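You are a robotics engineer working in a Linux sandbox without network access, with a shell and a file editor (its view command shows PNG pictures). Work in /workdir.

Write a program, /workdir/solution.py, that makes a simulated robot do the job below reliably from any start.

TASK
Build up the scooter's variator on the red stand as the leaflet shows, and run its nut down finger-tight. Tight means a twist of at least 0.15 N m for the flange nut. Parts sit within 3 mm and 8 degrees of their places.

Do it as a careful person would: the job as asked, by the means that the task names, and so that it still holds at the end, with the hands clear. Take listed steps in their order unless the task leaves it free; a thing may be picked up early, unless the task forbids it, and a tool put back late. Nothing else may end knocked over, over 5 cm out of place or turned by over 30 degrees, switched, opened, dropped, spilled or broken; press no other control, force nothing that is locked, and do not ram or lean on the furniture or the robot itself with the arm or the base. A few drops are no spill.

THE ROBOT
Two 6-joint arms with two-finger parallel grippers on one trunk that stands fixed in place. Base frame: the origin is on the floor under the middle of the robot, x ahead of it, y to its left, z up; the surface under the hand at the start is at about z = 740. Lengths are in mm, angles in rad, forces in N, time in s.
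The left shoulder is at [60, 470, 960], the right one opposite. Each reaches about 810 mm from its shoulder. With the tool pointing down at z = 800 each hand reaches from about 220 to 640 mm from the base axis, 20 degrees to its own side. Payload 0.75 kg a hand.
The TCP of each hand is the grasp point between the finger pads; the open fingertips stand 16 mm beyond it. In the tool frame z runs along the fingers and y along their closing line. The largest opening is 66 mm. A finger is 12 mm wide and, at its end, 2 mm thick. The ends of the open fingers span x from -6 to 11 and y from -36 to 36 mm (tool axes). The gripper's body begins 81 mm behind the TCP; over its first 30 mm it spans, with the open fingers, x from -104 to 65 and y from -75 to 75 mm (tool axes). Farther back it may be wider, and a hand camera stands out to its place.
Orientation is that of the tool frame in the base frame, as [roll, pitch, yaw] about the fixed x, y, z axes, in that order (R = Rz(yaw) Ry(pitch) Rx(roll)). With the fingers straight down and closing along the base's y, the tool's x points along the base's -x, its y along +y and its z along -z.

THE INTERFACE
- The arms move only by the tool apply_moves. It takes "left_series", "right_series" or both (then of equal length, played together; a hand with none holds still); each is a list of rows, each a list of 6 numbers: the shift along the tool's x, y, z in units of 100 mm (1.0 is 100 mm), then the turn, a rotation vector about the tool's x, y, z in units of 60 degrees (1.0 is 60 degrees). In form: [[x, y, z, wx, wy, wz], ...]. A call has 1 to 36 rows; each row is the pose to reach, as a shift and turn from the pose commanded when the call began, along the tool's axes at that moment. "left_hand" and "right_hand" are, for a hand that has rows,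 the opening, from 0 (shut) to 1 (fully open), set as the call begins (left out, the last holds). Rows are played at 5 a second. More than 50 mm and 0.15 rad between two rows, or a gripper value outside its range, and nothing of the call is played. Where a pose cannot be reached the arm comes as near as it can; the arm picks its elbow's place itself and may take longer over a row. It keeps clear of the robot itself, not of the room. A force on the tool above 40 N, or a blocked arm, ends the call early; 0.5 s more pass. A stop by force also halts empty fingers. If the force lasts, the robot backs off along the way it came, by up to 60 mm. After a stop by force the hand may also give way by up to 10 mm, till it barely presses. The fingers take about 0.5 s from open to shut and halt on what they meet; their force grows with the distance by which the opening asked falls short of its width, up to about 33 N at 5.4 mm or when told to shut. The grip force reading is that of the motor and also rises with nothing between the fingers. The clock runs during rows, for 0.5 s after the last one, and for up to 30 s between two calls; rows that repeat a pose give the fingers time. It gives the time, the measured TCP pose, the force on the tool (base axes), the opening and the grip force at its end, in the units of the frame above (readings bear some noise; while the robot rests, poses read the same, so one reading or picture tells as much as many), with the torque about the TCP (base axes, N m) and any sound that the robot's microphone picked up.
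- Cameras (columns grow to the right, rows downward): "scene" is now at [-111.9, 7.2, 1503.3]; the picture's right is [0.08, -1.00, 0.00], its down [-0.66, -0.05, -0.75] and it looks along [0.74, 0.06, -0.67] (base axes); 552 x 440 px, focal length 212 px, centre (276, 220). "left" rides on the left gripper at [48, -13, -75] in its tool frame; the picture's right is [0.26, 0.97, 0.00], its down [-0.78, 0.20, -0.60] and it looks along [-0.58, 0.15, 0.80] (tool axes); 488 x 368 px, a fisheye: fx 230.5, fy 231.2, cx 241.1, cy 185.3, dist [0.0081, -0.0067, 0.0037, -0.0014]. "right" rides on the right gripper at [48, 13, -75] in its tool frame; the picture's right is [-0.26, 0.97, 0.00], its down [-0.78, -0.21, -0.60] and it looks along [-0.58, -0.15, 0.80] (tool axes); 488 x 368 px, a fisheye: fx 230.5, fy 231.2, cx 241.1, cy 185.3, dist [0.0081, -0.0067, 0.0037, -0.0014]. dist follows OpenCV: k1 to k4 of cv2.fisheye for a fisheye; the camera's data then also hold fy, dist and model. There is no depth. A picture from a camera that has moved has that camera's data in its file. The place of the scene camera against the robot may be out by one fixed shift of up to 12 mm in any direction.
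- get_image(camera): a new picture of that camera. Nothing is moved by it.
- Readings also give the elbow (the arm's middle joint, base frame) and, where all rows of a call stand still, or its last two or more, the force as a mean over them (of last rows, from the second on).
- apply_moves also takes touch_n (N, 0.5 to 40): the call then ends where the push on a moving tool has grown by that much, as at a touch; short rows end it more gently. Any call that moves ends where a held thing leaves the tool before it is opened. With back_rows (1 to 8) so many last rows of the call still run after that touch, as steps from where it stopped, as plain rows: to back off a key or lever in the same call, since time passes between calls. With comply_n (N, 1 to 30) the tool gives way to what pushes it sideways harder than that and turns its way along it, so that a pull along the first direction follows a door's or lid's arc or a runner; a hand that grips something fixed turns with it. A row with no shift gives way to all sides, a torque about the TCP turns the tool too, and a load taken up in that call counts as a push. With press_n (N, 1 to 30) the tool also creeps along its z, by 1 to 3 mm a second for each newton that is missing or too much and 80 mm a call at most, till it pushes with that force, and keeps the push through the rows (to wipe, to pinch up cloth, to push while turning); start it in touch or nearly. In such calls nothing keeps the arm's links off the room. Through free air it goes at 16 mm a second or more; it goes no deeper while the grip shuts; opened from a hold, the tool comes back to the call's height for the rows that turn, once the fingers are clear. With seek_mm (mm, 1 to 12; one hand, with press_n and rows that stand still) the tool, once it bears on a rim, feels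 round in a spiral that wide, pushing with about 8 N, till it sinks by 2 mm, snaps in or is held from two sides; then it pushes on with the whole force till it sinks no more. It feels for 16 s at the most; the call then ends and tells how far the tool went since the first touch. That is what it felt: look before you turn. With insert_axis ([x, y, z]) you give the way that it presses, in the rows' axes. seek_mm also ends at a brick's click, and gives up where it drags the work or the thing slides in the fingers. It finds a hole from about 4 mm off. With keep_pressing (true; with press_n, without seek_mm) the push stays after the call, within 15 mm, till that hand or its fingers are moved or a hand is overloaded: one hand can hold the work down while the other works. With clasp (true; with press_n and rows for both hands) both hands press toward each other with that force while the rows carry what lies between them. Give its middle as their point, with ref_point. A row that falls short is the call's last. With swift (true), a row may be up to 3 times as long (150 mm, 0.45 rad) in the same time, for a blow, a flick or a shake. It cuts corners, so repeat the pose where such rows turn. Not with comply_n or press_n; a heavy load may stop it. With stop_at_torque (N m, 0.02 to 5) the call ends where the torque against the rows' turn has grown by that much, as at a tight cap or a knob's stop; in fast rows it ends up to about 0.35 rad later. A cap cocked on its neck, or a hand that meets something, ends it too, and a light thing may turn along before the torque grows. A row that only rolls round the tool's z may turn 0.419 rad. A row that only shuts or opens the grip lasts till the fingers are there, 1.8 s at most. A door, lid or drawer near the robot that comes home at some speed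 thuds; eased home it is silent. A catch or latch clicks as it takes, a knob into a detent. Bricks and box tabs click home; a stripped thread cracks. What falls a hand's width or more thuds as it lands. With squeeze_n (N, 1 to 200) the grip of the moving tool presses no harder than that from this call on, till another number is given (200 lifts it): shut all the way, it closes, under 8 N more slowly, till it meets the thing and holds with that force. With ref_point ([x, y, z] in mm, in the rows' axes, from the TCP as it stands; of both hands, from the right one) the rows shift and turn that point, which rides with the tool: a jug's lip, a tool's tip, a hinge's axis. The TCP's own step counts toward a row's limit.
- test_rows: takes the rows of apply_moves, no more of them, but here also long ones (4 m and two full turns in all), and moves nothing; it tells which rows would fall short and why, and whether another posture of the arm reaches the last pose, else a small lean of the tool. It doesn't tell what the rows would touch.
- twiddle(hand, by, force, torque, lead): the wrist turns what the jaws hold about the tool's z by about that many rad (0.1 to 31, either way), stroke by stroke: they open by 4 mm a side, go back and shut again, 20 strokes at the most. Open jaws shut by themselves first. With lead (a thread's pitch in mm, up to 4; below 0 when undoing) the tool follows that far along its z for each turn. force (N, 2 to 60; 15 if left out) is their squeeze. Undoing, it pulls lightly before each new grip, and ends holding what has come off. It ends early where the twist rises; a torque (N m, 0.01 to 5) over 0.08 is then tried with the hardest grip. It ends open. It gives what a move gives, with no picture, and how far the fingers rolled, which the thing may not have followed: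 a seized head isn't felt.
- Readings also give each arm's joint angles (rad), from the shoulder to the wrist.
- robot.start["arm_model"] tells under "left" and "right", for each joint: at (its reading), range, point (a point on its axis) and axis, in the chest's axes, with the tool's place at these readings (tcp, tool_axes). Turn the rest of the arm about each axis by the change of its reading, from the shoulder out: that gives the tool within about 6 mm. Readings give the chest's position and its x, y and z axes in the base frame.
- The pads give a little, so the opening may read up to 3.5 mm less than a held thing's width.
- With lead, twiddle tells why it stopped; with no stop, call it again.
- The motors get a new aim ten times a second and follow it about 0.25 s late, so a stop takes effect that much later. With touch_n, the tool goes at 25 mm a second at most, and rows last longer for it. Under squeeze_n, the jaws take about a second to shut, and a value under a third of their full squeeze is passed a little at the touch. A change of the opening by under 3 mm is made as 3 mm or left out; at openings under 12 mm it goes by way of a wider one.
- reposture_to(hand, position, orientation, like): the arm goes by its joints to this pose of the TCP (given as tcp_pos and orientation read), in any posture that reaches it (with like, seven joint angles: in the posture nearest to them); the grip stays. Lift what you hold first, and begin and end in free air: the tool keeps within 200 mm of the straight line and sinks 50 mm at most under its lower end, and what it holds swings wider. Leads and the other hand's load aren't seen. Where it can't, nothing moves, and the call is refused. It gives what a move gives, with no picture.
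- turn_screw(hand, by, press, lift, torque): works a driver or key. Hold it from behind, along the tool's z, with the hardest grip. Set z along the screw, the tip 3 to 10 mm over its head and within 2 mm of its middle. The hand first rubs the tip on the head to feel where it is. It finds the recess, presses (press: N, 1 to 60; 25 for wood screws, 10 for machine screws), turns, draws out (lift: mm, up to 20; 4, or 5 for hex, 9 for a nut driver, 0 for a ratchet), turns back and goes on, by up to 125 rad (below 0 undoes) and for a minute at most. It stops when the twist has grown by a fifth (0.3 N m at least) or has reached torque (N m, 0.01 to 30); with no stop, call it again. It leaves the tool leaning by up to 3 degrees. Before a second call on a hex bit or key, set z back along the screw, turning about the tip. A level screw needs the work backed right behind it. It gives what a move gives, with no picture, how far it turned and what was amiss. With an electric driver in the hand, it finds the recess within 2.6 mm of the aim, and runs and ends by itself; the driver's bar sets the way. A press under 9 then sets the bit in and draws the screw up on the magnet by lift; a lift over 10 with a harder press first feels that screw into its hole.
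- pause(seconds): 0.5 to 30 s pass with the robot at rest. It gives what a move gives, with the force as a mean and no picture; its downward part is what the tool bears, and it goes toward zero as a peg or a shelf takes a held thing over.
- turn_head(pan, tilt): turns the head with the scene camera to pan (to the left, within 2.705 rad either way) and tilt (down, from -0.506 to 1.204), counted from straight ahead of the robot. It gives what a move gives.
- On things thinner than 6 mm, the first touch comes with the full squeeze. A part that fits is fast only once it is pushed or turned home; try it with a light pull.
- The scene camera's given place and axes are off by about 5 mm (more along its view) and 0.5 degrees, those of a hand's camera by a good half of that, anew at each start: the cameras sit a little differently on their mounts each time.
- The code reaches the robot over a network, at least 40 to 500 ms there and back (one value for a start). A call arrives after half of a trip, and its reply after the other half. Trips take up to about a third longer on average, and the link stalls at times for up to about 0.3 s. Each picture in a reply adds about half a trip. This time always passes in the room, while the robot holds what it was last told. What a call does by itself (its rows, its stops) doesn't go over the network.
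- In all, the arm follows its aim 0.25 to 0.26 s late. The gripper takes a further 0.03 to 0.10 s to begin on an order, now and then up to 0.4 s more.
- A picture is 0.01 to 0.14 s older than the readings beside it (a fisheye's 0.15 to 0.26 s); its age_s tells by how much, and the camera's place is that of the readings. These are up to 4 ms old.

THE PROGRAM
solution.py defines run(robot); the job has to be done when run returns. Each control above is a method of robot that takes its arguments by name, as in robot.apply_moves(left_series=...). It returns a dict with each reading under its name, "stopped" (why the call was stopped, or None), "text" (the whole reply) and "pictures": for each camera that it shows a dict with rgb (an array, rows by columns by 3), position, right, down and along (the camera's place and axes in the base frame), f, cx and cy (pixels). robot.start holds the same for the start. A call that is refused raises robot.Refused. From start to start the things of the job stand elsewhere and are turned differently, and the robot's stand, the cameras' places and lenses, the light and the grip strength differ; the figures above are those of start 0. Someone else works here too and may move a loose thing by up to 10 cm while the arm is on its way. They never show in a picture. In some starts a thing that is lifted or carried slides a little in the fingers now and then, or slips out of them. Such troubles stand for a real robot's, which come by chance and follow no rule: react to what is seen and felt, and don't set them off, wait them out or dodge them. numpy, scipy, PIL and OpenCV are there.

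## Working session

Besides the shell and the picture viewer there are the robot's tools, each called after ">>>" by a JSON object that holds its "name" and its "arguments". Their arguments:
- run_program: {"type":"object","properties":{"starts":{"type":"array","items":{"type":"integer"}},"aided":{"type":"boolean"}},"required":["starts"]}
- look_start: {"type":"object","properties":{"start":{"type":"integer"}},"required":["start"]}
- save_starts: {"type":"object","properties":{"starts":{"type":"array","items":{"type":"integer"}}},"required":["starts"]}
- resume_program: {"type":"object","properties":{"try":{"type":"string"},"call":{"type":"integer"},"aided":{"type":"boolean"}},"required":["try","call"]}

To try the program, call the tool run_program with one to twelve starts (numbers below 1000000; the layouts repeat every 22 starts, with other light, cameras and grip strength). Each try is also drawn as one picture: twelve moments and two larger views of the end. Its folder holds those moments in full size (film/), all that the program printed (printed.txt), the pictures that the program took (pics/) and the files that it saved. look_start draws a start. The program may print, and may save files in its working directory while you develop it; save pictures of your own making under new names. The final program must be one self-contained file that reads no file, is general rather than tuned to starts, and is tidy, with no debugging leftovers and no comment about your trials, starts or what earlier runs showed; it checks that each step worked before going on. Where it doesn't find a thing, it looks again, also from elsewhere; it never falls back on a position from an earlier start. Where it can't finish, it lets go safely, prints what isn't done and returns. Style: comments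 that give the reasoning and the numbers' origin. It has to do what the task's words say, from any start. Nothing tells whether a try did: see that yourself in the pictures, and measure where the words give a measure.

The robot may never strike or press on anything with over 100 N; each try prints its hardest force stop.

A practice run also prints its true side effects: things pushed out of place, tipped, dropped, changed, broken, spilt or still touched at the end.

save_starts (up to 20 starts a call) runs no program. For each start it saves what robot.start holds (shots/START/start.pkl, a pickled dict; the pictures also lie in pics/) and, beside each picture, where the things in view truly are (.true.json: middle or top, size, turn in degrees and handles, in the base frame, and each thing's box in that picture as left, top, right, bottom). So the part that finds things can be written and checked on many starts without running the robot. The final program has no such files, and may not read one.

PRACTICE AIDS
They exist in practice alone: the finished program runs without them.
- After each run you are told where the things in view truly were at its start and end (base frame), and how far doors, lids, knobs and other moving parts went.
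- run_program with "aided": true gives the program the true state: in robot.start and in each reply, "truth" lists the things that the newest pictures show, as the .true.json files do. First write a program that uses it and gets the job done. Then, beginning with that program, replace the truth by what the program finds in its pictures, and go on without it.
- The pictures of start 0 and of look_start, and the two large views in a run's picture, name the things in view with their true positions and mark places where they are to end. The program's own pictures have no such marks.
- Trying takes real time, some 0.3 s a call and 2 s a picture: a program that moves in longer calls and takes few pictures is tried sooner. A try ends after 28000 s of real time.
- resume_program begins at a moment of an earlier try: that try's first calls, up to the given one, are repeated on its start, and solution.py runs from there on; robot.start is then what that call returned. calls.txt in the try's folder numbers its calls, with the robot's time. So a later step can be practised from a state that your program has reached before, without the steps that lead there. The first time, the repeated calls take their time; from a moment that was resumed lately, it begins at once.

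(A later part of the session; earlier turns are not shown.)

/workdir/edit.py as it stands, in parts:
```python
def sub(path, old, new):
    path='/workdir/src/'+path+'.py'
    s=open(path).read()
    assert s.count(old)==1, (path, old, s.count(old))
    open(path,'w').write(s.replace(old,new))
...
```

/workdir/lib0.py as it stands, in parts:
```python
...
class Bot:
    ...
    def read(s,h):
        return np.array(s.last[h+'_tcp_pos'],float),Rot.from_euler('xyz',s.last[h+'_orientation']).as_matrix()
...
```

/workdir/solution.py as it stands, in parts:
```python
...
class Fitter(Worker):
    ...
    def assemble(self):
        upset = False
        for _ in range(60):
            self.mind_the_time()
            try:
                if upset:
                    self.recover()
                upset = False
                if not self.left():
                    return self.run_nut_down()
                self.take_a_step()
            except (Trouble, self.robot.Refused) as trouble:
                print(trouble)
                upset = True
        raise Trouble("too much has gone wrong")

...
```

```bash
cd /workdir && cat edit.py build.py devhook.py brief.py && cat > /tmp/p.py <<'EOF'
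exec(open('/workdir/edit.py').read())
sub('k_steps', """            except (Trouble, self.robot.Refused) as trouble:
                print(trouble)
                upset = True""", """            except TimeoutError:
                raise
            except Exception as trouble:
                print(trouble)
                isinstance(trouble, Trouble) or __import__("traceback").print_exc()  #D
                upset = True""")
EOF
python3 /tmp/p.py && python3 build.py && wc -l solution.py
```

```text
def sub(path, old, new):
    path='/workdir/src/'+path+'.py'
    s=open(path).read()
    assert s.count(old)==1, (path, old, s.count(old))
    open(path,'w').write(s.replace(old,new))
def between(path, start, end, new):
    path='/workdir/src/'+path+'.py'
    s=open(path).read()
    assert s.count(start)==1, (path, start, s.count(start))
    i=s.index(start); j=s.index(end,i+1) if end else len(s)
    open(path,'w').write(s[:i]+new+s[j:])
import sys,glob,re
args=sys.argv[1:]; final='--final' in args
text=''.join(open(f).read() for f in sorted(glob.glob('/workdir/src/*.py')))
if final:
    text=''.join(l for l in text.splitlines(True) if not l.rstrip().endswith('#D'))
else:
    text+='\n\n'+open('/workdir/devhook.py').read()
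    for f in args: text+='\n\n'+open(f).read()
open('/workdir/solution.py','w').write(text)
compile(text,'solution.py','exec')
import pickle as _pk, os as _os
np.set_printoptions(suppress=True, linewidth=200, precision=1)
_VIEWS=[]; _LAGS=[]; _LAST={}
def dev_view(v):
    v.index=len(_VIEWS); v.truth=_LAST.get('truth'); v.call=_LAST.get('n'); v.marks=[]
    r=copy.copy(v); r.rgb=r.grains=r.screens=r.fingers=None; r.picture=dict(v.picture,rgb=np.asarray(v.picture['rgb'],np.uint8)); _VIEWS.append(r)
def dev_dump(job=None,name='views.pkl'):
    out=[]
    for v in _VIEWS:
        held=None
        if v.held: held=([k for k,s in SHAPES.items() if s is v.held[0]][0],v.held[1])
        out.append(dict(pic=v.picture,hand=v.arm.hand,read=v.read,width=v.width,held=held,T=v.T,tool=v.tool,marks=getattr(v,'marks',[]),offset=v.arm.offset,flange=v.arm.flange,mount=v.arm.mount,told=v.arm.told_mount,truth=v.truth,call=v.call))
    _pk.dump(out,open(name,'wb')); _pk.dump(_LAGS,open('lags.pkl','wb'))
def dev_mark(v,kind,T,label=''):
    v.marks.append((kind,inv(v.T)@T,label))
def P6(T):
    return '[%.1f %.1f %.1f | z %.2f %.2f %.2f yaw %.1f]'%(*T[:3,3],*T[:3,2],heading(T[:,0])/DEG)
def D6(d):
    return '(%.1f %.1f %.1f | %.1f %.1f %.1f)'%(*d[:3],*(d[3:]/DEG))
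class Counter:
    def __init__(s,r,n=0): s.__dict__.update(r=r,n=n)
    def __getattr__(s,k):
        a=getattr(s.r,k)
        if k in('start','Refused') or not callable(a): return a
        def f(*x,**y):
            s.__dict__['n']+=1
            r=a(*x,**y); _LAST.update(truth=r.get('truth'),n=s.n)
            return r
        return f
def _shape_state(s): return s.__dict__
def dev_save(w,name,**extra):
    st=dict(n=w.robot.n,goal=w.goal,stay=w.stay,sweeps=w.sweeps,extra=extra,
      arms=[{k:v for k,v in a.__dict__.items() if k not in('robot','reply','held')} for a in w.arms],
      bench={k:v for k,v in w.bench.__dict__.items() if k not in('parts','fixtures')},
      parts=[dict(p.__dict__) for p in w.bench.parts],fixtures=[(s.__dict__,T) for s,T in w.bench.fixtures],
      sightings=[dict(s.__dict__,arm=s.arm.hand) for s in w.sightings])
    _pk.dump(st,open(name+'.ck','wb')); print('CHECKPOINT',name,'call',w.robot.n,'cpu %.0f'%__import__('time').process_time())
def _make(cls,d):
    o=cls.__new__(cls); o.__dict__.update(d); return o
def dev_load(cls,robot,path):
    st=_pk.load(open(path,'rb')); w=cls.__new__(cls); w.robot=robot=Counter(robot,st['n']); w.stay=st['stay']; w.sweeps=st.get('sweeps',1); w.carried=None
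    w.arms=[_make(Arm,dict(d,robot=robot,held=None)) for d in st['arms']]
    for a in w.arms:
        if a.hand+'_tcp_pos' in robot.start: a.note(robot.start)
    w.bench=_make(Bench,st['bench']); w.bench.parts=[_make(Part,d) for d in st['parts']]; w.bench.fixtures=[(_make(Shape,d),T) for d,T in st['fixtures']]
    w.sightings=[_make(Sighting,dict(d,arm=w.arms[HANDS.index(d['arm'])])) for d in st['sightings']]
    w.planner=Planner(w.bench,w.arms); w.goal=st.get("goal"); w.extra=st['extra']
    return w
import sys,re
# the lines of a run that tell of anything out of the ordinary
for run in sys.argv[1:]:
    L=open('/workdir/runs/%s/printed.txt'%run).read().splitlines(); print('=====',run,len(L))
    plans=[]
    for i,l in enumerate(L):
        s=l.strip(); show=False
        if s.startswith('plan'):
            m=s.split(); plans.append(m[1][0]+m[3]+('R' if 'rough' in s else '')); continue
        if s.startswith('stand in'):
            m=s.split(); show=float(m[4])<0.68 and i>25 or (i>45 and max(abs(float(x.strip('()'))) for x in m[6:8])>4)
        elif s.startswith('pre-grasp'): m=s.split(); show=float(m[2])<0.4 or max(abs(float(x.strip('()'))) for x in m[3:6])>3.5
        elif s.startswith('hold'): m=s.split(); show=float(m[4])<0.3 or max(abs(float(x.strip('()'))) for x in m[7:10])>4.5 or max(abs(float(x.strip('()'))) for x in m[11:14])>8
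        elif s.startswith('feel'): show=not s.startswith('feel (0, 0)')
        elif s.startswith('seat'): m=s.split(); show=float(m[2])<0.45 or max(abs(float(x.strip('()'))) for x in m[-7:-4])>2.5
        elif s.startswith('examine'): show=float(re.search(r"'(\d\.\d+)'",s).group(1))<0.4
        elif s.startswith('calibrated'): show=float(s.split('rms')[1].split()[0])>1.6
        elif s.startswith('drag behind'): show=max(abs(float(x)) for x in re.search(r'\[(.*?)\]',s).group(1).split())>11
        elif s.startswith('arrived'): show=max(abs(float(x.strip('()'))) for x in s.split()[1:4])>16
        elif re.match(r'(at grasp|press|laid|down|coaxed|nut \d|stroke|CHECKPOINT|left fingers|right fingers|discover|marks|leaflet|plate \[|boss \[|\[\()',s): show=False
        elif 'torque grew' in s: show=False
        else: show=True
        if show: print(i,s[:170])
    print('plans',' '.join(plans))
2573 solution.py
```

>>> {"name": "run_program", "arguments": {"starts": [141,142,143,146,148,151]}}

```text
start 141: the program ran to its end; ended at 1187 s after 503 calls; force stops 0; side effects: none; picture: runs/031_start141/film.png
truly, at the start (base frame, mm): variator pulley middle [534.0, 74.0, 781.0], turned 3.0 degrees; steel boss middle [655.0, 278.0, 768.0], turned -151.0 degrees; ramp plate middle [510.0, -100.0, 763.0], turned -90.0 degrees; roller weight middle [419.0, -93.0, 747.0], turned 109.0 degrees; roller weight middle [415.0, 288.0, 747.0], turned -125.0 degrees; roller weight middle [636.0, -231.0, 759.0], turned -141.0 degrees; roller weight middle [629.0, 415.0, 759.0], turned -37.0 degrees; roller weight middle [435.0, -187.0, 759.0], turned -160.0 degrees; slide piece middle [445.0, 357.0, 758.0], turned -144.0 degrees; slide piece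 middle [421.0, 198.0, 750.0], turned -170.0 degrees; slide piece middle [550.0, 297.0, 758.0], turned 13.0 degrees; flange nut middle [536.0, -197.0, 755.0], turned -166.0 degrees; parts board middle [540.0, -135.0, 748.0], turned -90.0 degrees; duster middle [509.0, 557.0, 759.0], its own corners [[434.0, 616.0, 769.0], [487.0, 562.0, 741.0], [467.0, 499.0, 741.0], [581.0, 631.0, 741.0]], 28% lying open
truly, at the end (base frame, mm): variator pulley middle [336.0, 16.0, 781.0], turned 5.0 degrees; ramp plate middle [336.0, 16.0, 799.0], turned -115.0 degrees; slide piece middle [307.0, 57.0, 797.0], turned 125.0 degrees; slide piece middle [385.0, 20.0, 797.0], turned 6.0 degrees; slide piece middle [315.0, -30.0, 797.0], turned -115.0 degrees; flange nut middle [336.0, 16.0, 812.0], turned -128.0 degrees; duster middle [509.0, 557.0, 759.0], its own corners [[434.0, 616.0, 769.0], [487.0, 562.0, 741.0], [467.0, 499.0, 741.0], [581.0, 631.0, 741.0]], 28% lying open; parts board middle [545.0, 308.0, 748.0], turned -90.0 degrees; parts board middle [540.0, -135.0, 748.0], turned -90.0 degrees
9.5] (0.0 0.0 0.2 | -0.7 0.1 -0.5)
  seat slide 0.81 0.89 199 [-25.1 -43.5 57.9 | z 0.01 -0.00 1.00 yaw -120.5] (0.3 0.0 0.6 | -0.5 0.0 -0.5)
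  examine 118 [('nut', '0.69', '[534.3 -199.5 756.4 | z -0.01 -0.01 1.00 yaw 14.9]'), ('roller', '0.42', '[531.9 -202.4 758.9 | z 0.24 -0.97 0.01 yaw 107.7]')]
plan nut cost 2 ('right', 19, 'lean 1', 31, True, '')
  pre-grasp 119 0.62 (-0.2 0.1 0.2 | -0.5 -0.3 -1.6)
  at grasp (0.6 0.4 0.3 | -0.0 0.1 -0.0)
  hold 120 w 18.0 0.58 0.63 109 (-0.3 -0.0 -0.4 | 0.2 -1.3 -0.2)
  hold 121 w 18.0 0.70 0.75 110 (0.2 0.0 -0.6 | -0.2 0.5 0.2)
  stand in 121 right 0.93 230 (-0.6 1.2 -0.3 | -0.2 0.1 -0.3)
  feel (0, 0) over (0.6 0.4 24.0 | 0.3 -0.1 -0.2) then (0.3 -1.0 10.0 | -0.4 -0.0 0.1) top 17.5 [2.4, 2.6, 7.7]
  stand in 122 right 0.86 220 (-1.0 1.3 0.5 | 0.1 -0.0 -0.2)
  nut 0.70 [0.1 0.2 80.1 | z 0.01 0.02 1.00 yaw 71.0]
  stroke q5 2.87 w 18.0 [0.39, -0.29, 0.04] False
  stand in 123 right 0.88 220 (-0.8 0.9 0.2 | 0.1 0.0 -0.2)
  nut 0.67 [0.2 0.5 79.5 | z 0.01 0.01 1.00 yaw 70.9]
  stroke q5 2.88 w 18.0 [-0.51, 0.38, 0.05] False
  stand in 124 right 0.85 217 (-0.5 0.8 0.2 | 0.1 0.1 -0.2)
  nut 0.73 [0.1 0.3 78.3 | z 0.00 0.02 1.00 yaw 70.7]
  stroke q5 2.87 w 18.0 [0.31, -0.17, 0.04] False
  stand in 125 right 0.87 218 (-0.2 0.7 0.4 | 0.1 0.0 -0.1)
  nut 0.67 [0.2 0.5 77.4 | z 0.01 0.01 1.00 yaw 71.7]
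  stroke q5 2.87 w 18.0 [-0.13, 0.14, 0.02] False
  stand in 126 right 0.88 205 (-1.0 -1.4 0.4 | 0.2 -0.0 -0.6)
  nut 0.59 [0.3 0.4 76.3 | z 0.01 0.01 1.00 yaw 72.2]
  stroke q5 2.88 w 18.0 [-0.31, 0.33, 0.05] False
  stand in 127 right 0.89 201 (-0.9 -0.9 0.3 | 0.1 -0.0 -0.5)
  nut 0.61 [0.1 0.3 74.8 | z 0.01 0.01 1.00 yaw 72.5]
  stroke q5 2.87 w 18.0 [-0.04, 0.11, 0.06] False
  stand in 128 right 0.84 199 (-2.1 -4.0 0.5 | 0.1 -0.0 -1.5)
  nut 0.64 [0.2 0.4 74.0 | z 0.02 0.01 1.00 yaw 72.1]
right arm stopped: stopped in row 9 (right hand): the torque grew by the amount asked; the commanded pose is now the measured one
  stroke q5 1.21 w 18.0 [-0.33, 0.16, -0.28] True
  stand in 129 right 0.89 212 (-0.7 -2.4 0.0 | -0.2 0.1 -0.5)
  nut 0.64 [-0.5 0.1 73.4 | z -0.01 -0.00 1.00 yaw 168.9]
right arm stopped: stopped in row 5 (right hand): the torque grew by the amount asked; the commanded pose is now the measured one
  stroke q5 -1.90 w 18.0 [-0.11, 0.04, -0.02] True
  stand in 130 right 0.87 223 (-0.5 -0.9 0.2 | 0.1 -0.1 -0.1)
  nut 0.39 [0.7 -0.2 73.6 | z -0.00 -0.00 1.00 yaw -13.0]
the variator is built and its nut is tight

start 142: the program ran to its end; ended at 3644 s after 1722 calls; force stops 0; side effects: none; picture: runs/031_start142/film.png
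truly, at the start (base frame, mm): variator pulley middle [491.0, 7.0, 781.0], turned -8.0 degrees; steel boss middle [474.0, 221.0, 768.0], turned -17.0 degrees; ramp plate middle [464.0, -177.0, 761.0], turned 149.0 degrees; roller weight middle [473.0, 109.0, 759.0], turned -63.0 degrees; roller weight middle [561.0, -255.0, 759.0], turned -90.0 degrees; roller weight middle [504.0, 274.0, 759.0], turned 77.0 degrees; roller weight middle [637.0, -109.0, 747.0], turned 23.0 degrees; roller weight middle [647.0, 263.0, 759.0], turned 135.0 degrees; roller weight middle [659.0, -276.0, 750.0], turned 89.0 degrees; slide piece middle [525.0, 181.0, 758.0], turned -76.0 degrees; slide piece middle [432.0, 289.0, 758.0], turned 110.0 degrees; slide piece middle [577.0, 340.0, 746.0], turned 35.0 degrees; flange nut middle [447.0, -320.0, 755.0], turned 20.0 degrees; parts board middle [540.0, 215.0, 748.0], turned -90.0 degrees; parts board middle [540.0, -235.0, 748.0], turned -90.0 degrees; duster middle [509.0, 457.0, 759.0], its own corners [[434.0, 515.0, 769.0], [487.0, 462.0, 741.0], [467.0, 399.0, 741.0], [581.0, 530.0, 741.0]], 28% lying open
truly, at the end (base frame, mm): variator pulley middle [338.0, 26.0, 781.0], turned -20.0 degrees; steel boss middle [338.0, 26.0, 773.0], turned -57.0 degrees; ramp plate middle [448.0, -179.0, 760.0], turned 150.0 degrees; roller weight middle [316.0, 52.0, 781.0], turned -50.0 degrees; roller weight middle [306.0, 20.0, 781.0], turned -170.0 degrees; roller weight middle [327.0, -7.0, 781.0], turned -110.0 degrees; roller weight middle [341.0, -266.0, 750.0], turned -158.0 degrees; roller weight middle [647.0, 263.0, 759.0], turned 135.0 degrees; roller weight middle [659.0, -276.0, 750.0], turned 89.0 degrees; slide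 piece middle [525.0, 181.0, 758.0], turned -76.0 degrees; slide piece middle [432.0, 289.0, 758.0], turned 110.0 degrees; flange nut middle [445.0, -321.0, 755.0], turned 21.0 degrees; duster middle [509.0, 457.0, 759.0], its own corners [[434.0, 515.0, 769.0], [487.0, 462.0, 741.0], [467.0, 399.0, 741.0], [581.0, 530.0, 741.0]], 28% lying open; parts board middle [536.0, -234.0, 748.0], turned -89.0 degrees; parts board middle [540.0, 215.0, 748.0], turned -90.0 degrees
.2 -2.5 -3.4 | 1.9 -0.2 0.8)
  hold 486 w 13.8 0.71 0.79 53 (-1.6 -0.8 3.5 | -0.1 -3.2 0.3)
  stand in 486 right 0.87 480 (-0.8 5.9 0.7 | 0.1 -0.1 0.1)
  feel (0, 0) over (-0.3 0.0 10.0 | -0.1 -0.2 -0.1) then (0.8 1.7 9.0 | 0.4 -0.4 -0.1) top 7.0 [-4.7, -7.8, 10.9]
  hold 487 w 13.8 0.79 0.86 53 (-0.5 -0.3 0.8 | 0.4 -0.6 0.4)
  stand in 487 right 0.88 502 (-0.1 1.5 1.3 | 0.1 -0.2 -0.0)
  feel (0, 0) over (-0.4 0.6 11.6 | 0.0 -0.1 -0.0) then (0.4 1.5 7.5 | 0.4 -0.3 0.0) top 7.0 [1.0, 2.8, 11.0]
  hold 488 w 13.8 0.77 0.84 52 (-0.3 -0.1 0.6 | 0.2 2.9 0.5)
  stand in 488 right 0.87 503 (-0.2 1.0 1.2 | 0.0 -0.1 0.1)
  feel (0, 1.6) over (0.6 -0.5 10.1 | -0.1 0.3 -0.2) then (1.0 0.4 6.9 | 0.1 -0.1 -0.0) top 7.0 [-4.9, -7.7, 9.2]
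  hold 489 w 13.8 0.79 0.87 53 (-0.1 0.0 -0.1 | 0.2 0.4 0.1)
  stand in 489 right 0.89 501 (0.1 0.3 1.2 | -0.0 -0.1 -0.0)
  feel (0, -1.6) over (0.4 0.0 12.2 | 0.0 -0.1 0.1) then (1.3 1.0 6.8 | 0.4 -0.3 0.1) top 7.0 [0.8, 1.2, 11.5]
the roller does not go in
  stand in 490 right 0.87 634 (-0.0 -0.0 0.0 | -0.0 0.0 0.0)
calibrated [ 0.4 -0.2 -0.1 -2.8 -0.  -2.5  0.4 -0.9 -0.9 -1.2  0.9  1.2  1.2  1.5  5.8  2. ] rms 1.1 32
  hold 491 w 13.8 0.71 0.78 52 (0.1 -0.2 0.3 | 0.2 3.9 0.0)
   press 2 (-0.8 -0.3 -5.8 | -0.1 -0.1 -0.1) [1.4, 0.9, 4.5]
  laid [334.6 -269.7 747.4 | z 0.33 -0.95 0.00 yaw 19.0] foot 737.4 lean 5
[('plate', [461.0, -182.0, 760.0]), ('yellow', [655.0, -282.0, 748.0]), ('yellow', [649.0, 262.0, 757.0]), ('green', [577.0, 336.0, 748.0]), ('green', [432.0, 282.0, 757.0]), ('green', [528.0, 178.0, 757.0]), ('yellow', [433.0, -331.0, 757.0]), ('roller', [335.0, -270.0, 747.0])]
Traceback (most recent call last):
  File "solution.py", line 2513, in run
    fitter.assemble()
    ~~~~~~~~~~~~~~~^^
  File "solution.py", line 2490, in assemble
    self.take_a_step()
    ~~~~~~~~~~~~~~~~^^
  File "solution.py", line 2477, in take_a_step
    self.build_in(kind)
    ~~~~~~~~~~~~~^^^^^^
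  File "solution.py", line 2359, in build_in
    arm, grasp = self.fetch(kind)
                 ~~~~~~~~~~^^^^^^
  File "solution.py", line 2017, in fetch
    if not self.examine(part) or part.kind != kind:
           ~~~~~~~~~~~~^^^^^^
  File "solution.py", line 1853, in examine
    self.mind_the_time()
    ~~~~~~~~~~~~~~~~~~^^
  File "solution.py", line 1676, in mind_the_time
    raise TimeoutError("too much has gone wrong")
TimeoutError: too much has gone wrong
stopping: too much has gone wrong
not done: roller, plate, slide, nut, tightening the nut

start 143: the program ran to its end; ended at 1180 s after 557 calls; force stops 0; side effects: none; picture: runs/031_start143/film.png
truly, at the start (base frame, mm): variator pulley middle [560.0, -17.0, 781.0], turned -112.0 degrees; steel boss middle [511.0, 164.0, 768.0], turned 63.0 degrees; ramp plate middle [492.0, -211.0, 763.0], turned -4.0 degrees; roller weight middle [604.0, 226.0, 759.0], turned 87.0 degrees; roller weight middle [581.0, -247.0, 759.0], turned -32.0 degrees; roller weight middle [660.0, 304.0, 747.0], turned -114.0 degrees; roller weight middle [452.0, 55.0, 750.0], turned 20.0 degrees; slide piece middle [465.0, 162.0, 758.0], turned 54.0 degrees; slide piece middle [572.0, 218.0, 758.0], turned 12.0 degrees; parts board middle [543.0, 218.0, 748.0], turned -82.0 degrees; duster middle [509.0, 457.0, 759.0], its own corners [[434.0, 515.0, 769.0], [487.0, 462.0, 741.0], [467.0, 399.0, 741.0], [581.0, 530.0, 741.0]], 28% lying open
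truly, at the end (base frame, mm): variator pulley middle [336.0, 17.0, 781.0], turned -115.0 degrees; ramp plate middle [336.0, 17.0, 799.0], turned 4.0 degrees; slide piece middle [308.0, 58.0, 797.0], turned 124.0 degrees; slide piece middle [314.0, -28.0, 797.0], turned -115.0 degrees; slide piece middle [386.0, 20.0, 797.0], turned 5.0 degrees; flange nut middle [336.0, 17.0, 812.0], turned 172.0 degrees; duster middle [509.0, 457.0, 759.0], its own corners [[434.0, 515.0, 769.0], [487.0, 462.0, 741.0], [467.0, 399.0, 741.0], [581.0, 530.0, 741.0]], 28% lying open; parts board middle [531.0, -237.0, 748.0], turned -95.0 degrees; parts board middle [543.0, 218.0, 748.0], turned -82.0 degrees
 | 0.1 0.0 0.0) [-6.0, -4.2, 7.1]
  laid [336.6 -268.6 748.3 | z -0.00 0.00 1.00 yaw 59.9] foot 741.7 lean 3
  examine 129 [('nut', '0.80', '[336.9 -268.8 747.7 | z -0.03 0.00 1.00 yaw -2.1]'), ('roller', '0.48', '[334.4 -268.1 746.7 | z -0.00 -0.01 1.00 yaw -0.1]')]
plan nut cost 2 ('right', 19, 'lean 2', 31, True, '')
  pre-grasp 130 0.76 (-0.6 0.7 0.9 | 0.1 0.5 0.9)
  at grasp (0.4 -0.4 1.0 | -0.0 0.0 0.4)
  hold 131 w 18.0 0.70 0.78 106 (-0.9 -0.1 0.8 | -0.1 -0.2 -0.3)
  hold 132 w 18.0 0.77 0.83 111 (0.4 0.3 -0.7 | -0.1 0.3 -0.1)
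  stand in 132 right 0.95 225 (0.2 -0.8 -0.5 | 0.1 -0.1 1.0)
  feel (0, 0) over (-0.2 0.6 22.2 | 0.1 0.1 -0.2) then (0.3 -0.8 9.8 | -0.1 -0.1 -0.2) top 17.5 [-1.2, -0.3, 8.5]
  stand in 133 right 0.95 217 (0.3 0.1 -0.0 | 0.1 -0.1 0.1)
  nut 0.72 [-0.0 -0.1 79.9 | z -0.02 0.01 1.00 yaw -167.5]
  stroke q5 2.87 w 18.0 [0.23, -0.15, 0.07] False
  stand in 134 right 0.95 200 (0.2 0.1 -0.0 | -0.0 -0.1 0.1)
  nut 0.72 [-0.2 -0.0 79.2 | z -0.02 0.01 1.00 yaw -166.8]
  stroke q5 2.87 w 18.0 [-0.32, 0.22, 0.05] False
  stand in 135 right 0.92 207 (0.3 0.1 -0.1 | -0.0 -0.1 0.1)
  nut 0.66 [-0.5 0.1 78.5 | z -0.00 0.02 1.00 yaw -169.3]
  stroke q5 2.87 w 18.0 [0.23, -0.1, 0.09] False
  stand in 136 right 0.92 208 (0.1 0.4 -0.2 | 0.0 -0.0 0.1)
  nut 0.72 [-0.1 -0.2 76.9 | z -0.02 0.01 1.00 yaw -167.8]
  stroke q5 2.87 w 18.0 [-0.12, 0.16, 0.04] False
  stand in 137 right 0.95 207 (-0.3 -1.1 -0.2 | 0.1 -0.1 -0.4)
  nut 0.69 [-0.3 -0.1 76.0 | z -0.02 0.01 1.00 yaw -167.5]
  stroke q5 2.87 w 18.0 [0.29, -0.27, 0.09] False
  stand in 138 right 0.95 198 (-0.3 -0.8 -0.1 | -0.0 -0.0 -0.3)
  nut 0.69 [-0.3 -0.1 75.0 | z -0.01 0.01 1.00 yaw -167.4]
  stroke q5 2.88 w 18.0 [-0.11, 0.07, 0.0] False
  stand in 139 right 0.96 209 (0.0 -0.4 -0.4 | 0.1 -0.0 -0.3)
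  nut 0.74 [-0.3 -0.1 73.8 | z -0.01 0.01 1.00 yaw -167.6]
right arm stopped: stopped in row 9 (right hand): the torque grew by the amount asked; the commanded pose is now the measured one
  stroke q5 1.20 w 18.0 [-0.27, 0.05, -0.2] True
  stand in 140 right 0.92 194 (-0.4 -0.7 -0.0 | -0.1 0.0 -0.2)
  nut 0.62 [0.1 -0.4 73.3 | z -0.01 -0.00 1.00 yaw -72.1]
right arm stopped: stopped in row 4 (right hand): the torque grew by the amount asked; the commanded pose is now the measured one
  stroke q5 -1.90 w 18.2 [-0.24, 0.06, -0.04] True
  stand in 141 right 0.92 208 (0.3 -0.5 -0.2 | 0.5 0.0 -0.3)
  nut 0.65 [-0.4 0.1 73.5 | z -0.00 -0.00 1.00 yaw 107.2]
the variator is built and its nut is tight

start 146: the program ran to its end; ended at 1105 s after 486 calls; force stops 0; side effects: none; picture: runs/031_start146/film.png
truly, at the start (base frame, mm): variator pulley middle [563.0, 30.0, 781.0], turned 120.0 degrees; steel boss middle [636.0, 199.0, 768.0], turned 30.0 degrees; ramp plate middle [511.0, -156.0, 763.0], turned -92.0 degrees; roller weight middle [649.0, 393.0, 747.0], turned -10.0 degrees; roller weight middle [625.0, -155.0, 759.0], turned 52.0 degrees; roller weight middle [473.0, 327.0, 759.0], turned 77.0 degrees; roller weight middle [431.0, -248.0, 759.0], turned 171.0 degrees; roller weight middle [665.0, 156.0, 750.0], turned -93.0 degrees; roller weight middle [505.0, -327.0, 750.0], turned 53.0 degrees; slide piece middle [533.0, 229.0, 758.0], turned 70.0 degrees; slide piece middle [571.0, 331.0, 758.0], turned 3.0 degrees; flange nut middle [549.0, -283.0, 755.0], turned -6.0 degrees; parts board middle [540.0, 265.0, 748.0], turned -90.0 degrees; parts board middle [540.0, -192.0, 748.0], turned -92.0 degrees
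truly, at the end (base frame, mm): variator pulley middle [336.0, 6.0, 781.0], turned 126.0 degrees; ramp plate middle [337.0, 6.0, 799.0], turned -114.0 degrees; slide piece middle [308.0, 46.0, 797.0], turned 126.0 degrees; slide piece middle [317.0, -39.0, 797.0], turned -115.0 degrees; slide piece middle [386.0, 11.0, 797.0], turned 5.0 degrees; duster middle [509.0, 507.0, 759.0], its own corners [[434.0, 566.0, 769.0], [487.0, 512.0, 741.0], [467.0, 449.0, 741.0], [581.0, 581.0, 741.0]], 28% lying open; parts board middle [540.0, 265.0, 748.0], turned -90.0 degrees; parts board middle [540.0, -192.0, 748.0], turned -92.0 degrees
0.0 0.6 | -0.1 -0.5 0.0)
  seat slide 0.75 0.83 180 [-24.9 42.4 57.8 | z -0.01 -0.01 1.00 yaw 119.6] (-0.8 0.4 0.5 | -0.8 -0.2 -0.4)
  examine 111 [('nut', '0.71', '[548.2 -282.8 756.6 | z -0.01 -0.02 1.00 yaw 53.5]'), ('nut', '0.42', '[545.6 -282.9 755.0 | z 0.02 0.02 -1.00 yaw 37.0]')]
plan nut cost 2 ('right', 19, 'lean 1', 31, True, '')
  pre-grasp 112 0.68 (-0.2 -0.6 0.3 | -0.2 -0.3 -0.2)
  at grasp (-0.5 0.6 1.4 | -0.2 0.1 0.1)
  hold 113 w 18.0 0.63 0.69 110 (-1.3 0.1 -0.1 | 0.3 0.5 -0.1)
  hold 114 w 18.0 0.61 0.67 111 (0.2 0.0 -0.5 | -0.0 -0.4 0.2)
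  stand in 114 right 0.91 254 (0.3 -2.4 0.8 | 0.1 -0.3 -0.6)
  feel (0, 0) over (-1.1 -0.6 19.3 | -0.1 0.2 0.2) then (0.6 -0.5 10.5 | 0.2 -0.1 -0.1) top 17.5 [0.5, -1.2, 5.3]
  stand in 115 right 0.88 219 (1.6 -2.0 1.2 | 0.2 -0.2 0.4)
  nut 0.65 [0.2 -0.5 80.6 | z 0.00 -0.01 1.00 yaw -53.1]
  stroke q5 2.87 w 18.0 [-0.28, 0.17, 0.05] False
  stand in 116 right 0.90 208 (0.8 -1.7 1.0 | 0.1 -0.1 0.2)
  nut 0.67 [0.4 -0.6 79.9 | z 0.01 -0.01 1.00 yaw -53.6]
  stroke q5 2.87 w 18.0 [-0.42, 0.35, 0.04] False
  stand in 117 right 0.90 204 (0.6 -1.7 0.9 | 0.2 -0.2 0.2)
  nut 0.69 [0.2 -0.6 78.7 | z 0.01 -0.01 1.00 yaw -53.8]
  stroke q5 2.87 w 18.0 [-0.38, 0.21, 0.06] False
  stand in 118 right 0.86 201 (0.4 -1.9 1.1 | 0.2 -0.2 0.2)
  nut 0.65 [0.3 -0.4 77.4 | z -0.00 -0.01 1.00 yaw -54.4]
  stroke q5 2.87 w 18.0 [0.15, -0.06, 0.05] False
  stand in 119 right 0.90 196 (0.1 -1.7 1.0 | 0.2 -0.2 0.2)
  nut 0.63 [0.2 -0.4 76.2 | z 0.00 -0.02 1.00 yaw -53.4]
  stroke q5 2.87 w 18.0 [-0.2, 0.22, 0.01] False
  stand in 120 right 0.91 200 (0.1 -1.5 1.1 | 0.2 -0.2 0.1)
  nut 0.67 [0.2 -0.4 75.0 | z 0.00 -0.02 1.00 yaw -53.5]
  stroke q5 2.87 w 18.0 [-0.04, 0.08, 0.04] False
  stand in 121 right 0.88 202 (-0.1 -1.5 1.1 | 0.2 -0.1 0.1)
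  nut 0.62 [0.2 -0.4 73.9 | z 0.00 -0.01 1.00 yaw -53.1]
right arm stopped: stopped in row 9 (right hand): the torque grew by the amount asked; the commanded pose is now the measured one
  stroke q5 1.16 w 18.2 [0.02, -0.09, -0.12] True
  stand in 122 right 0.86 218 (-0.9 -1.9 1.2 | 0.0 -0.1 -0.2)
  nut 0.69 [0.4 0.3 73.6 | z -0.00 0.01 1.00 yaw 46.0]
right arm stopped: stopped in row 4 (right hand): the torque grew by the amount asked; the commanded pose is now the measured one
  stroke q5 -1.97 w 18.2 [0.05, 0.09, -0.05] True
  stand in 123 right 0.86 226 (-1.7 -3.9 0.8 | -0.1 0.1 -0.2)
  nut 0.40 [-0.2 -0.3 73.9 | z 0.00 -0.00 1.00 yaw -135.1]
the variator is built and its nut is tight

start 148: the program ran to its end; ended at 3614 s after 1563 calls; force stops 0; side effects: none; picture: runs/031_start148/film.png
truly, at the start (base frame, mm): variator pulley middle [505.0, -2.0, 781.0], turned 166.0 degrees; steel boss middle [636.0, 283.0, 768.0], turned -47.0 degrees; ramp plate middle [426.0, -202.0, 755.0], turned 117.0 degrees; roller weight middle [584.0, 157.0, 759.0], turned 59.0 degrees; roller weight middle [639.0, -342.0, 759.0], turned -174.0 degrees; roller weight middle [494.0, 286.0, 759.0], turned -142.0 degrees; roller weight middle [546.0, -339.0, 759.0], turned 175.0 degrees; roller weight middle [485.0, 163.0, 759.0], turned -96.0 degrees; roller weight middle [647.0, -294.0, 759.0], turned 109.0 degrees; slide piece middle [552.0, 218.0, 758.0], turned 136.0 degrees; slide piece middle [436.0, 107.0, 758.0], turned 148.0 degrees; slide piece middle [512.0, 222.0, 758.0], turned -14.0 degrees; flange nut middle [538.0, -262.0, 755.0], turned -27.0 degrees; parts board middle [540.0, -235.0, 748.0], turned -90.0 degrees; duster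 middle [509.0, 457.0, 759.0], its own corners [[434.0, 516.0, 769.0], [487.0, 462.0, 741.0], [467.0, 399.0, 741.0], [581.0, 531.0, 741.0]], 28% lying open
truly, at the end (base frame, mm): variator pulley middle [330.0, 20.0, 781.0], turned 148.0 degrees; steel boss middle [331.0, 20.0, 773.0], turned -95.0 degrees; ramp plate middle [426.0, -202.0, 755.0], turned 117.0 degrees; roller weight middle [332.0, 270.0, 750.0], turned 1.0 degrees; roller weight middle [363.0, 19.0, 781.0], turned -2.0 degrees; roller weight middle [348.0, -10.0, 781.0], turned 118.0 degrees; roller weight middle [317.0, -301.0, 750.0], turned -142.0 degrees; roller weight middle [312.0, -9.0, 781.0], turned -122.0 degrees; roller weight middle [332.0, -387.0, 750.0], turned 40.0 degrees; slide piece middle [552.0, 218.0, 758.0], turned 136.0 degrees; slide piece middle [436.0, 107.0, 758.0], turned 148.0 degrees; slide piece middle [512.0, 222.0, 758.0], turned -14.0 degrees; flange nut middle [538.0, -262.0, 755.0], turned -27.0 degrees; duster middle [509.0, 457.0, 759.0], its own corners [[434.0, 516.0, 769.0], [487.0, 462.0, 741.0], [467.0, 399.0, 741.0], [581.0, 531.0, 741.0]], 28% lying open; parts board middle [540.0, -235.0, 748.0], turned -90.0 degrees; parts board middle [540.0, 215.0, 748.0], turned -90.0 degrees
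nd in 524 left 0.77 665 (-0.0 0.0 0.0 | 0.0 0.0 -0.0)
calibrated [-1.3  0.1 -0.1  2.8 -1.7 -2.1  1.1 -1.4 -2.  -0.2 -0.3  4.8  0.7 -2.8  1.3 -0.9] rms 0.71 30
[('plate', [427.0, -203.0, 755.0]), ('green', [439.0, 109.0, 757.0]), ('green', [555.0, 213.0, 757.0]), ('green', [518.0, 223.0, 757.0]), ('nut', [539.0, -264.0, 757.0]), ('yellow', [318.0, -7.0, 779.0]), ('yellow', [338.0, 264.0, 748.0])]
no roller is in sight
  stand in 545 left 0.76 673 (0.0 0.0 0.0 | 0.0 -0.0 0.0)
calibrated [-1.3  0.1 -0.1  2.8 -1.7 -2.1  1.1 -1.5 -2.  -0.2 -0.3  4.8  0.7 -2.8  1.3 -0.9] rms 0.7 31
[('plate', [427.0, -203.0, 755.0]), ('green', [439.0, 109.0, 757.0]), ('green', [555.0, 213.0, 757.0]), ('green', [518.0, 223.0, 757.0]), ('nut', [539.0, -264.0, 757.0]), ('yellow', [318.0, -8.0, 779.0]), ('yellow', [338.0, 265.0, 748.0])]
  examine 563 [('roller', '0.14', '[314.3 -9.7 781.0 | z 0.85 -0.52 -0.05 yaw -26.5]'), ('roller', '0.13', '[316.6 -15.8 788.9 | z -0.53 -0.85 0.02 yaw 37.9]')]
  examine 567 [('roller', '0.16', '[314.4 -9.6 780.8 | z 0.81 -0.58 -0.00 yaw -77.1]'), ('roller', '0.13', '[315.2 -12.9 788.2 | z 0.76 -0.65 0.01 yaw 103.6]')]
no roller is in sight
  stand in 572 right 0.77 684 (0.0 -0.0 -0.0 | -0.0 -0.0 -0.0)
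calibrated [-1.3  0.1 -0.1  2.8 -1.7 -2.1  1.1 -1.5 -2.  -0.2 -0.3  4.8  0.7 -2.8  1.4 -0.9] rms 0.7 32
[('plate', [427.0, -203.0, 755.0]), ('green', [439.0, 109.0, 757.0]), ('green', [555.0, 213.0, 757.0]), ('green', [518.0, 223.0, 757.0]), ('nut', [539.0, -264.0, 757.0]), ('yellow', [318.0, -7.0, 779.0]), ('yellow', [338.0, 268.0, 748.0])]
no roller is in sight
  stand in 593 left 0.73 674 (-0.0 -0.0 0.0 | 0.0 -0.0 0.0)
calibrated [-1.3  0.1 -0.1  2.8 -1.7 -2.1  1.1 -1.5 -2.  -0.2 -0.3  4.8  0.7 -2.8  1.4 -0.9] rms 0.7 32
[('plate', [427.0, -203.0, 755.0]), ('green', [439.0, 109.0, 757.0]), ('green', [555.0, 213.0, 757.0]), ('green', [518.0, 223.0, 757.0]), ('nut', [539.0, -264.0, 757.0]), ('yellow', [318.0, -8.0, 779.0]), ('yellow', [320.0, -302.0, 748.0]), ('yellow', [338.0, 265.0, 748.0])]
no roller is in sight
Traceback (most recent call last):
  File "solution.py", line 2513, in run
    fitter.assemble()
    ~~~~~~~~~~~~~~~^^
  File "solution.py", line 2483, in assemble
    self.mind_the_time()
    ~~~~~~~~~~~~~~~~~~^^
  File "solution.py", line 1676, in mind_the_time
    raise TimeoutError("too much has gone wrong")
TimeoutError: too much has gone wrong
stopping: too much has gone wrong
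not done: roller, plate, slide, nut, tightening the nut

start 151: the program ran to its end; ended at 2704 s after 1383 calls; force stops 267, the hardest at 46 N; side effects: var pulley is still touched; picture: runs/031_start151/film.png
truly, at the start (base frame, mm): variator pulley middle [475.0, -76.0, 781.0], turned 176.0 degrees; steel boss middle [536.0, 66.0, 768.0], turned 14.0 degrees; ramp plate middle [467.0, -217.0, 762.0], turned 176.0 degrees; roller weight middle [434.0, 80.0, 759.0], turned -89.0 degrees; roller weight middle [503.0, -371.0, 759.0], turned -112.0 degrees; roller weight middle [627.0, 192.0, 759.0], turned 16.0 degrees; roller weight middle [682.0, -346.0, 747.0], turned -70.0 degrees; roller weight middle [640.0, 264.0, 759.0], turned -116.0 degrees; roller weight middle [694.0, -431.0, 750.0], turned -154.0 degrees; slide piece middle [587.0, 256.0, 758.0], turned -147.0 degrees; slide piece middle [553.0, 272.0, 758.0], turned -23.0 degrees; slide piece middle [573.0, 208.0, 758.0], turned -90.0 degrees; flange nut middle [542.0, -350.0, 755.0], turned -177.0 degrees; parts board middle [540.0, 165.0, 748.0], turned -90.0 degrees; parts board middle [540.0, -285.0, 748.0], turned -90.0 degrees; duster middle [509.0, 407.0, 759.0], its own corners [[434.0, 466.0, 769.0], [487.0, 412.0, 741.0], [467.0, 349.0, 741.0], [581.0, 481.0, 741.0]], 28% lying open
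truly, at the end (base frame, mm): variator pulley middle [261.0, 203.0, 817.0], turned 116.0 degrees; steel boss middle [569.0, 105.0, 768.0], turned 9.0 degrees; ramp plate middle [467.0, -217.0, 762.0], turned 176.0 degrees; roller weight middle [434.0, 80.0, 759.0], turned -89.0 degrees; roller weight middle [503.0, -372.0, 759.0], turned -112.0 degrees; roller weight middle [627.0, 192.0, 759.0], turned 16.0 degrees; roller weight middle [640.0, 264.0, 759.0], turned -116.0 degrees; roller weight middle [694.0, -431.0, 750.0], turned -154.0 degrees; slide piece middle [573.0, 208.0, 758.0], turned -90.0 degrees; parts board middle [540.0, 165.0, 748.0], turned -90.0 degrees; duster middle [509.0, 407.0, 759.0], its own corners [[434.0, 466.0, 769.0], [487.0, 412.0, 741.0], [467.0, 349.0, 741.0], [581.0, 481.0, 741.0]], 28% lying open; parts board middle [540.0, -285.0, 748.0], turned -90.0 degrees
 arm stopped: stopped in row 4 (left hand): the force on the tool passed its limit at 40 N (the readings are from after the stop); the commanded pose is now the measured one
left arm stopped: stopped in row 5 (left hand): the force on the tool passed its limit at 40 N (the readings are from after the stop); the commanded pose is now the measured one
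   short (-60.0 111.1 -90.8 | 41.5 47.9 -31.0) [-1.   1.1  0.9 -0.2  2.1  0.6] [-1.   0.6  1.3 -0.   1.1  0. ]
left arm stopped: stopped in row 3 (left hand): the force on the tool passed its limit at 40 N (the readings are from after the stop); the commanded pose is now the measured one
left arm stopped: stopped in row 5 (left hand): the force on the tool passed its limit at 40 N (the readings are from after the stop); the commanded pose is now the measured one
   short (-65.6 117.4 -91.1 | 42.8 49.4 -30.6) [-1.   1.1  1.  -0.2  2.1  0.6] [-1.   0.6  1.3 -0.   1.1  0. ]
left arm stopped: stopped in row 3 (left hand): the force on the tool passed its limit at 40 N (the readings are from after the stop); the commanded pose is now the measured one
left arm stopped: stopped in row 5 (left hand): the force on the tool passed its limit at 40 N (the readings are from after the stop); the commanded pose is now the measured one
   short (-73.6 128.5 -92.1 | 44.5 51.5 -30.1) [-1.   1.1  1.  -0.2  2.1  0.6] [-1.   0.6  1.3 -0.   1.1  0. ]
the arm does not get to where it was sent
Traceback (most recent call last):
  File "solution.py", line 2513, in run
    fitter.assemble()
    ~~~~~~~~~~~~~~~^^
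  File "solution.py", line 2497, in assemble
    raise Trouble("too much has gone wrong")
<run_path>.Trouble: too much has gone wrong
stopping: too much has gone wrong
not done: boss, roller, plate, slide, nut, tightening the nut
left arm stopped: stopped in row 6 (left hand): the force on the tool passed its limit at 40 N (the readings are from after the stop); the commanded pose is now the measured one
left arm stopped: stopped in row 6 (left hand): the force on the tool passed its limit at 40 N (the readings are from after the stop); the commanded pose is now the measured one
left arm stopped: stopped in row 6 (left hand): the force on the tool passed its limit at 40 N (the readings are from after the stop); the commanded pose is now the measured one
left arm stopped: stopped in row 3 (left hand): the force on the tool passed its limit at 40 N (the readings are from after the stop); the commanded pose is now the measured one
```

```bash
cd /workdir && python3 brief.py 031_start151 | cut -c1-200 | head -70
```

```text
===== 031_start151 692
29 goal [335.  18.] [335.   2.] blocking []
30 drag right [335.   2.] lean 5
39 no boss is in sight
42 rummage [('0.51', '[363.2 31.2 790.6 | z -0.61 -0.58 -0.53 yaw -140.5]'), ('0.50', '[364.8 -12.1 792.0 | z 0.63 -0.50 0.60 yaw 150.6]'), ('0.44', '[335.2 -31.8 788.2 | z 
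49 the boss is not in the fingers as planned
53 pre-grasp 42 0.76 (4.5 -1.8 -0.4 | -0.3 0.6 -1.7)
55 right arm stopped: stopped in row 12 (right hand): the force on the tool passed its limit at 40 N (the readings are from after the stop); the commanded pose is now the me
57 right arm stopped: stopped in row 4 (right hand): the force on the tool passed its limit at 40 N (the readings are from after the stop); the commanded pose is now the mea
58 short (26.8 275.3 4.4 | -72.2 -77.1 110.8) [ 1.2  0.6  1.7 -1.   0.5  1.4] [0.3 0.3 2.6 2.  0.7 0.2]
59 right arm stopped: stopped in row 4 (right hand): the force on the tool passed its limit at 40 N (the readings are from after the stop); the commanded pose is now the mea
60 a part has slipped out of the right hand
64 rummage [('0.50', '[279.6 -40.0 790.4 | z -0.88 -0.47 -0.07 yaw 141.2]'), ('0.49', '[314.1 13.1 789.1 | z 0.03 -0.98 -0.21 yaw -92.5]'), ('0.47', '[351.7 -47.2 785.9 | z 
70 pre-grasp 64 0.35 (-3.5 7.7 -0.1 | 0.0 0.1 -1.1)
72 right arm stopped: stopped in row 13 (right hand): the held thing left the tool; the commanded pose is now the measured one
73 the boss is not in the fingers as planned
77 pre-grasp 67 0.31 (-5.1 4.7 -0.1 | 0.8 2.0 1.2)
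79 the boss is not in the fingers as planned
86 right arm stopped: stopped in row 10 (right hand): the held thing left the tool; the commanded pose is now the measured one
87 the boss is not in the fingers as planned
88 goal [335.  18.] [335.  18.] blocking []
89 drag left [335.  18.] lean 0
91 stand in 72 left 0.48 681 (-9.6 -7.4 2.7 | -1.1 3.3 3.8)
95 goal [335.  18.] [335.  18.] blocking []
96 drag left [335.  18.] lean 5
107 pre-grasp 78 0.59 (0.9 -5.7 0.1 | 0.1 -0.6 -0.2)
109 right arm stopped: stopped in row 1 (right hand): the force on the tool passed its limit at 40 N (the readings are from after the stop); the commanded pose is now the mea
110 the boss is not in the fingers as planned
112 examine 80 [('boss', '0.35', '[310.9 -30.2 783.3 | z -0.58 -0.81 -0.12 yaw -113.3]'), ('boss', '0.32', '[289.0 -19.7 752.1 | z -1.00 -0.09 -0.03 yaw -84.9]')]
115 pre-grasp 82 0.44 (-2.3 4.0 -0.0 | 0.7 0.1 3.8)
117 the boss is not in the fingers as planned
121 pre-grasp 85 0.43 (4.5 1.5 0.0 | -0.0 -0.1 -1.8)
123 left arm stopped: stopped in row 1 (left hand): the force on the tool passed its limit at 46 N (the readings are from after the stop); the commanded pose is now the measu
124 hold 86 w 20.8 0.27 0.27 95 (-3.1 0.3 -2.7 | -0.3 -2.2 0.4)
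125 hold 87 w 20.8 0.03 0.03 90 (-4.8 -3.4 -1.3 | 1.9 -5.5 1.3)
128 no boss is in sight
131 rummage [('0.46', '[367.6 17.6 797.0 | z -0.56 -0.56 -0.61 yaw -140.6]'), ('0.45', '[333.7 -28.9 791.6 | z 0.15 -0.82 0.55 yaw 101.6]'), ('0.45', '[359.9 34.0 790.2 | z -
137 a pose is out of reach
144 pre-grasp 128 0.39 (9.0 2.0 0.1 | 0.1 0.2 1.7)
146 left arm stopped: stopped in row 12 (left hand): the held thing left the tool; the commanded pose is now the measured one
147 the boss is not in the fingers as planned
151 pre-grasp 131 0.53 (-0.5 4.6 0.2 | 0.1 0.2 1.9)
153 left arm stopped: stopped in row 13 (left hand): the held thing left the tool; the commanded pose is now the measured one
154 the boss is not in the fingers as planned
160 pre-grasp 134 0.19 (-0.8 -2.9 0.3 | 0.2 0.7 -3.2)
162 the boss is not in the fingers as planned
169 right arm stopped: stopped in row 1 (right hand): the force on the tool passed its limit at 40 N (the readings are from after the stop); the commanded pose is now the mea
170 hold 138 w 20.1 0.46 0.46 51 (8.7 0.0 5.5 | -0.0 15.7 0.0)
171 hold 139 w 20.1 0.02 0.02 53 (0.8 -0.1 0.4 | 0.0 0.2 -0.0)
174 no boss is in sight
177 rummage [('0.52', '[366.7 5.1 785.9 | z 0.85 -0.38 0.37 yaw -178.4]'), ('0.50', '[346.8 47.3 794.8 | z -0.68 -0.65 -0.34 yaw -139.0]'), ('0.48', '[315.1 58.9 787.5 | z 0.
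184 pre-grasp 161 0.74 (-4.1 -1.7 -0.5 | 0.0 0.0 -0.2)
186 left arm stopped: stopped in row 17 (left hand): the arm was blocked; the commanded pose is now the measured one
187 the boss is not in the fingers as planned
192 pre-grasp 165 0.35 (5.3 -5.0 0.0 | 0.1 0.0 -3.8)
194 right arm stopped: stopped in row 1 (right hand): the force on the tool passed its limit at 40 N (the readings are from after the stop); the commanded pose is now the mea
195 the boss is not in the fingers as planned
201 the boss is not in the fingers as planned
205 pre-grasp 171 0.29 (-6.2 2.1 0.1 | 0.2 0.6 0.2)
207 left arm stopped: stopped in row 16 (left hand): the force on the tool passed its limit at 40 N (the readings are from after the stop); the commanded pose is now the meas
208 the boss is not in the fingers as planned
214 the boss is not in the fingers as planned
215 left arm stopped: stopped in row 4 (left hand): the force on the tool passed its limit at 40 N (the readings are from after the stop); the commanded pose is now the measu
216 short (-16.4 22.4 -61.9 | 17.3 11.9 39.3) [-1.   0.8  1.2 -0.1  1.3 -0.7] [-1.   0.6  1.4 -0.   1.   0. ]
217 left arm stopped: stopped in row 4 (left hand): the force on the tool passed its limit at 40 N (the readings are from after the stop); the commanded pose is now the measu
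218 short (-24.3 34.3 -59.2 | 22.2 12.8 37.0) [-1.   0.8  1.1 -0.1  1.4 -0.6] [-1.   0.6  1.4 -0.   1.   0. ]
219 left arm stopped: stopped in row 4 (left hand): the force on the tool passed its limit at 40 N (the readings are from after the stop); the commanded pose is now the measu
220 short (-29.3 43.7 -56.2 | 26.3 13.3 35.0) [-1.   0.9  1.1 -0.1  1.5 -0.6] [-1.   0.6  1.4 -0.   1.   0. ]
221 the arm does not get to where it was sent
222 left arm stopped: stopped in row 10 (left hand): the arm was blocked (hand on something outside); the commanded pose is now the measured one
```

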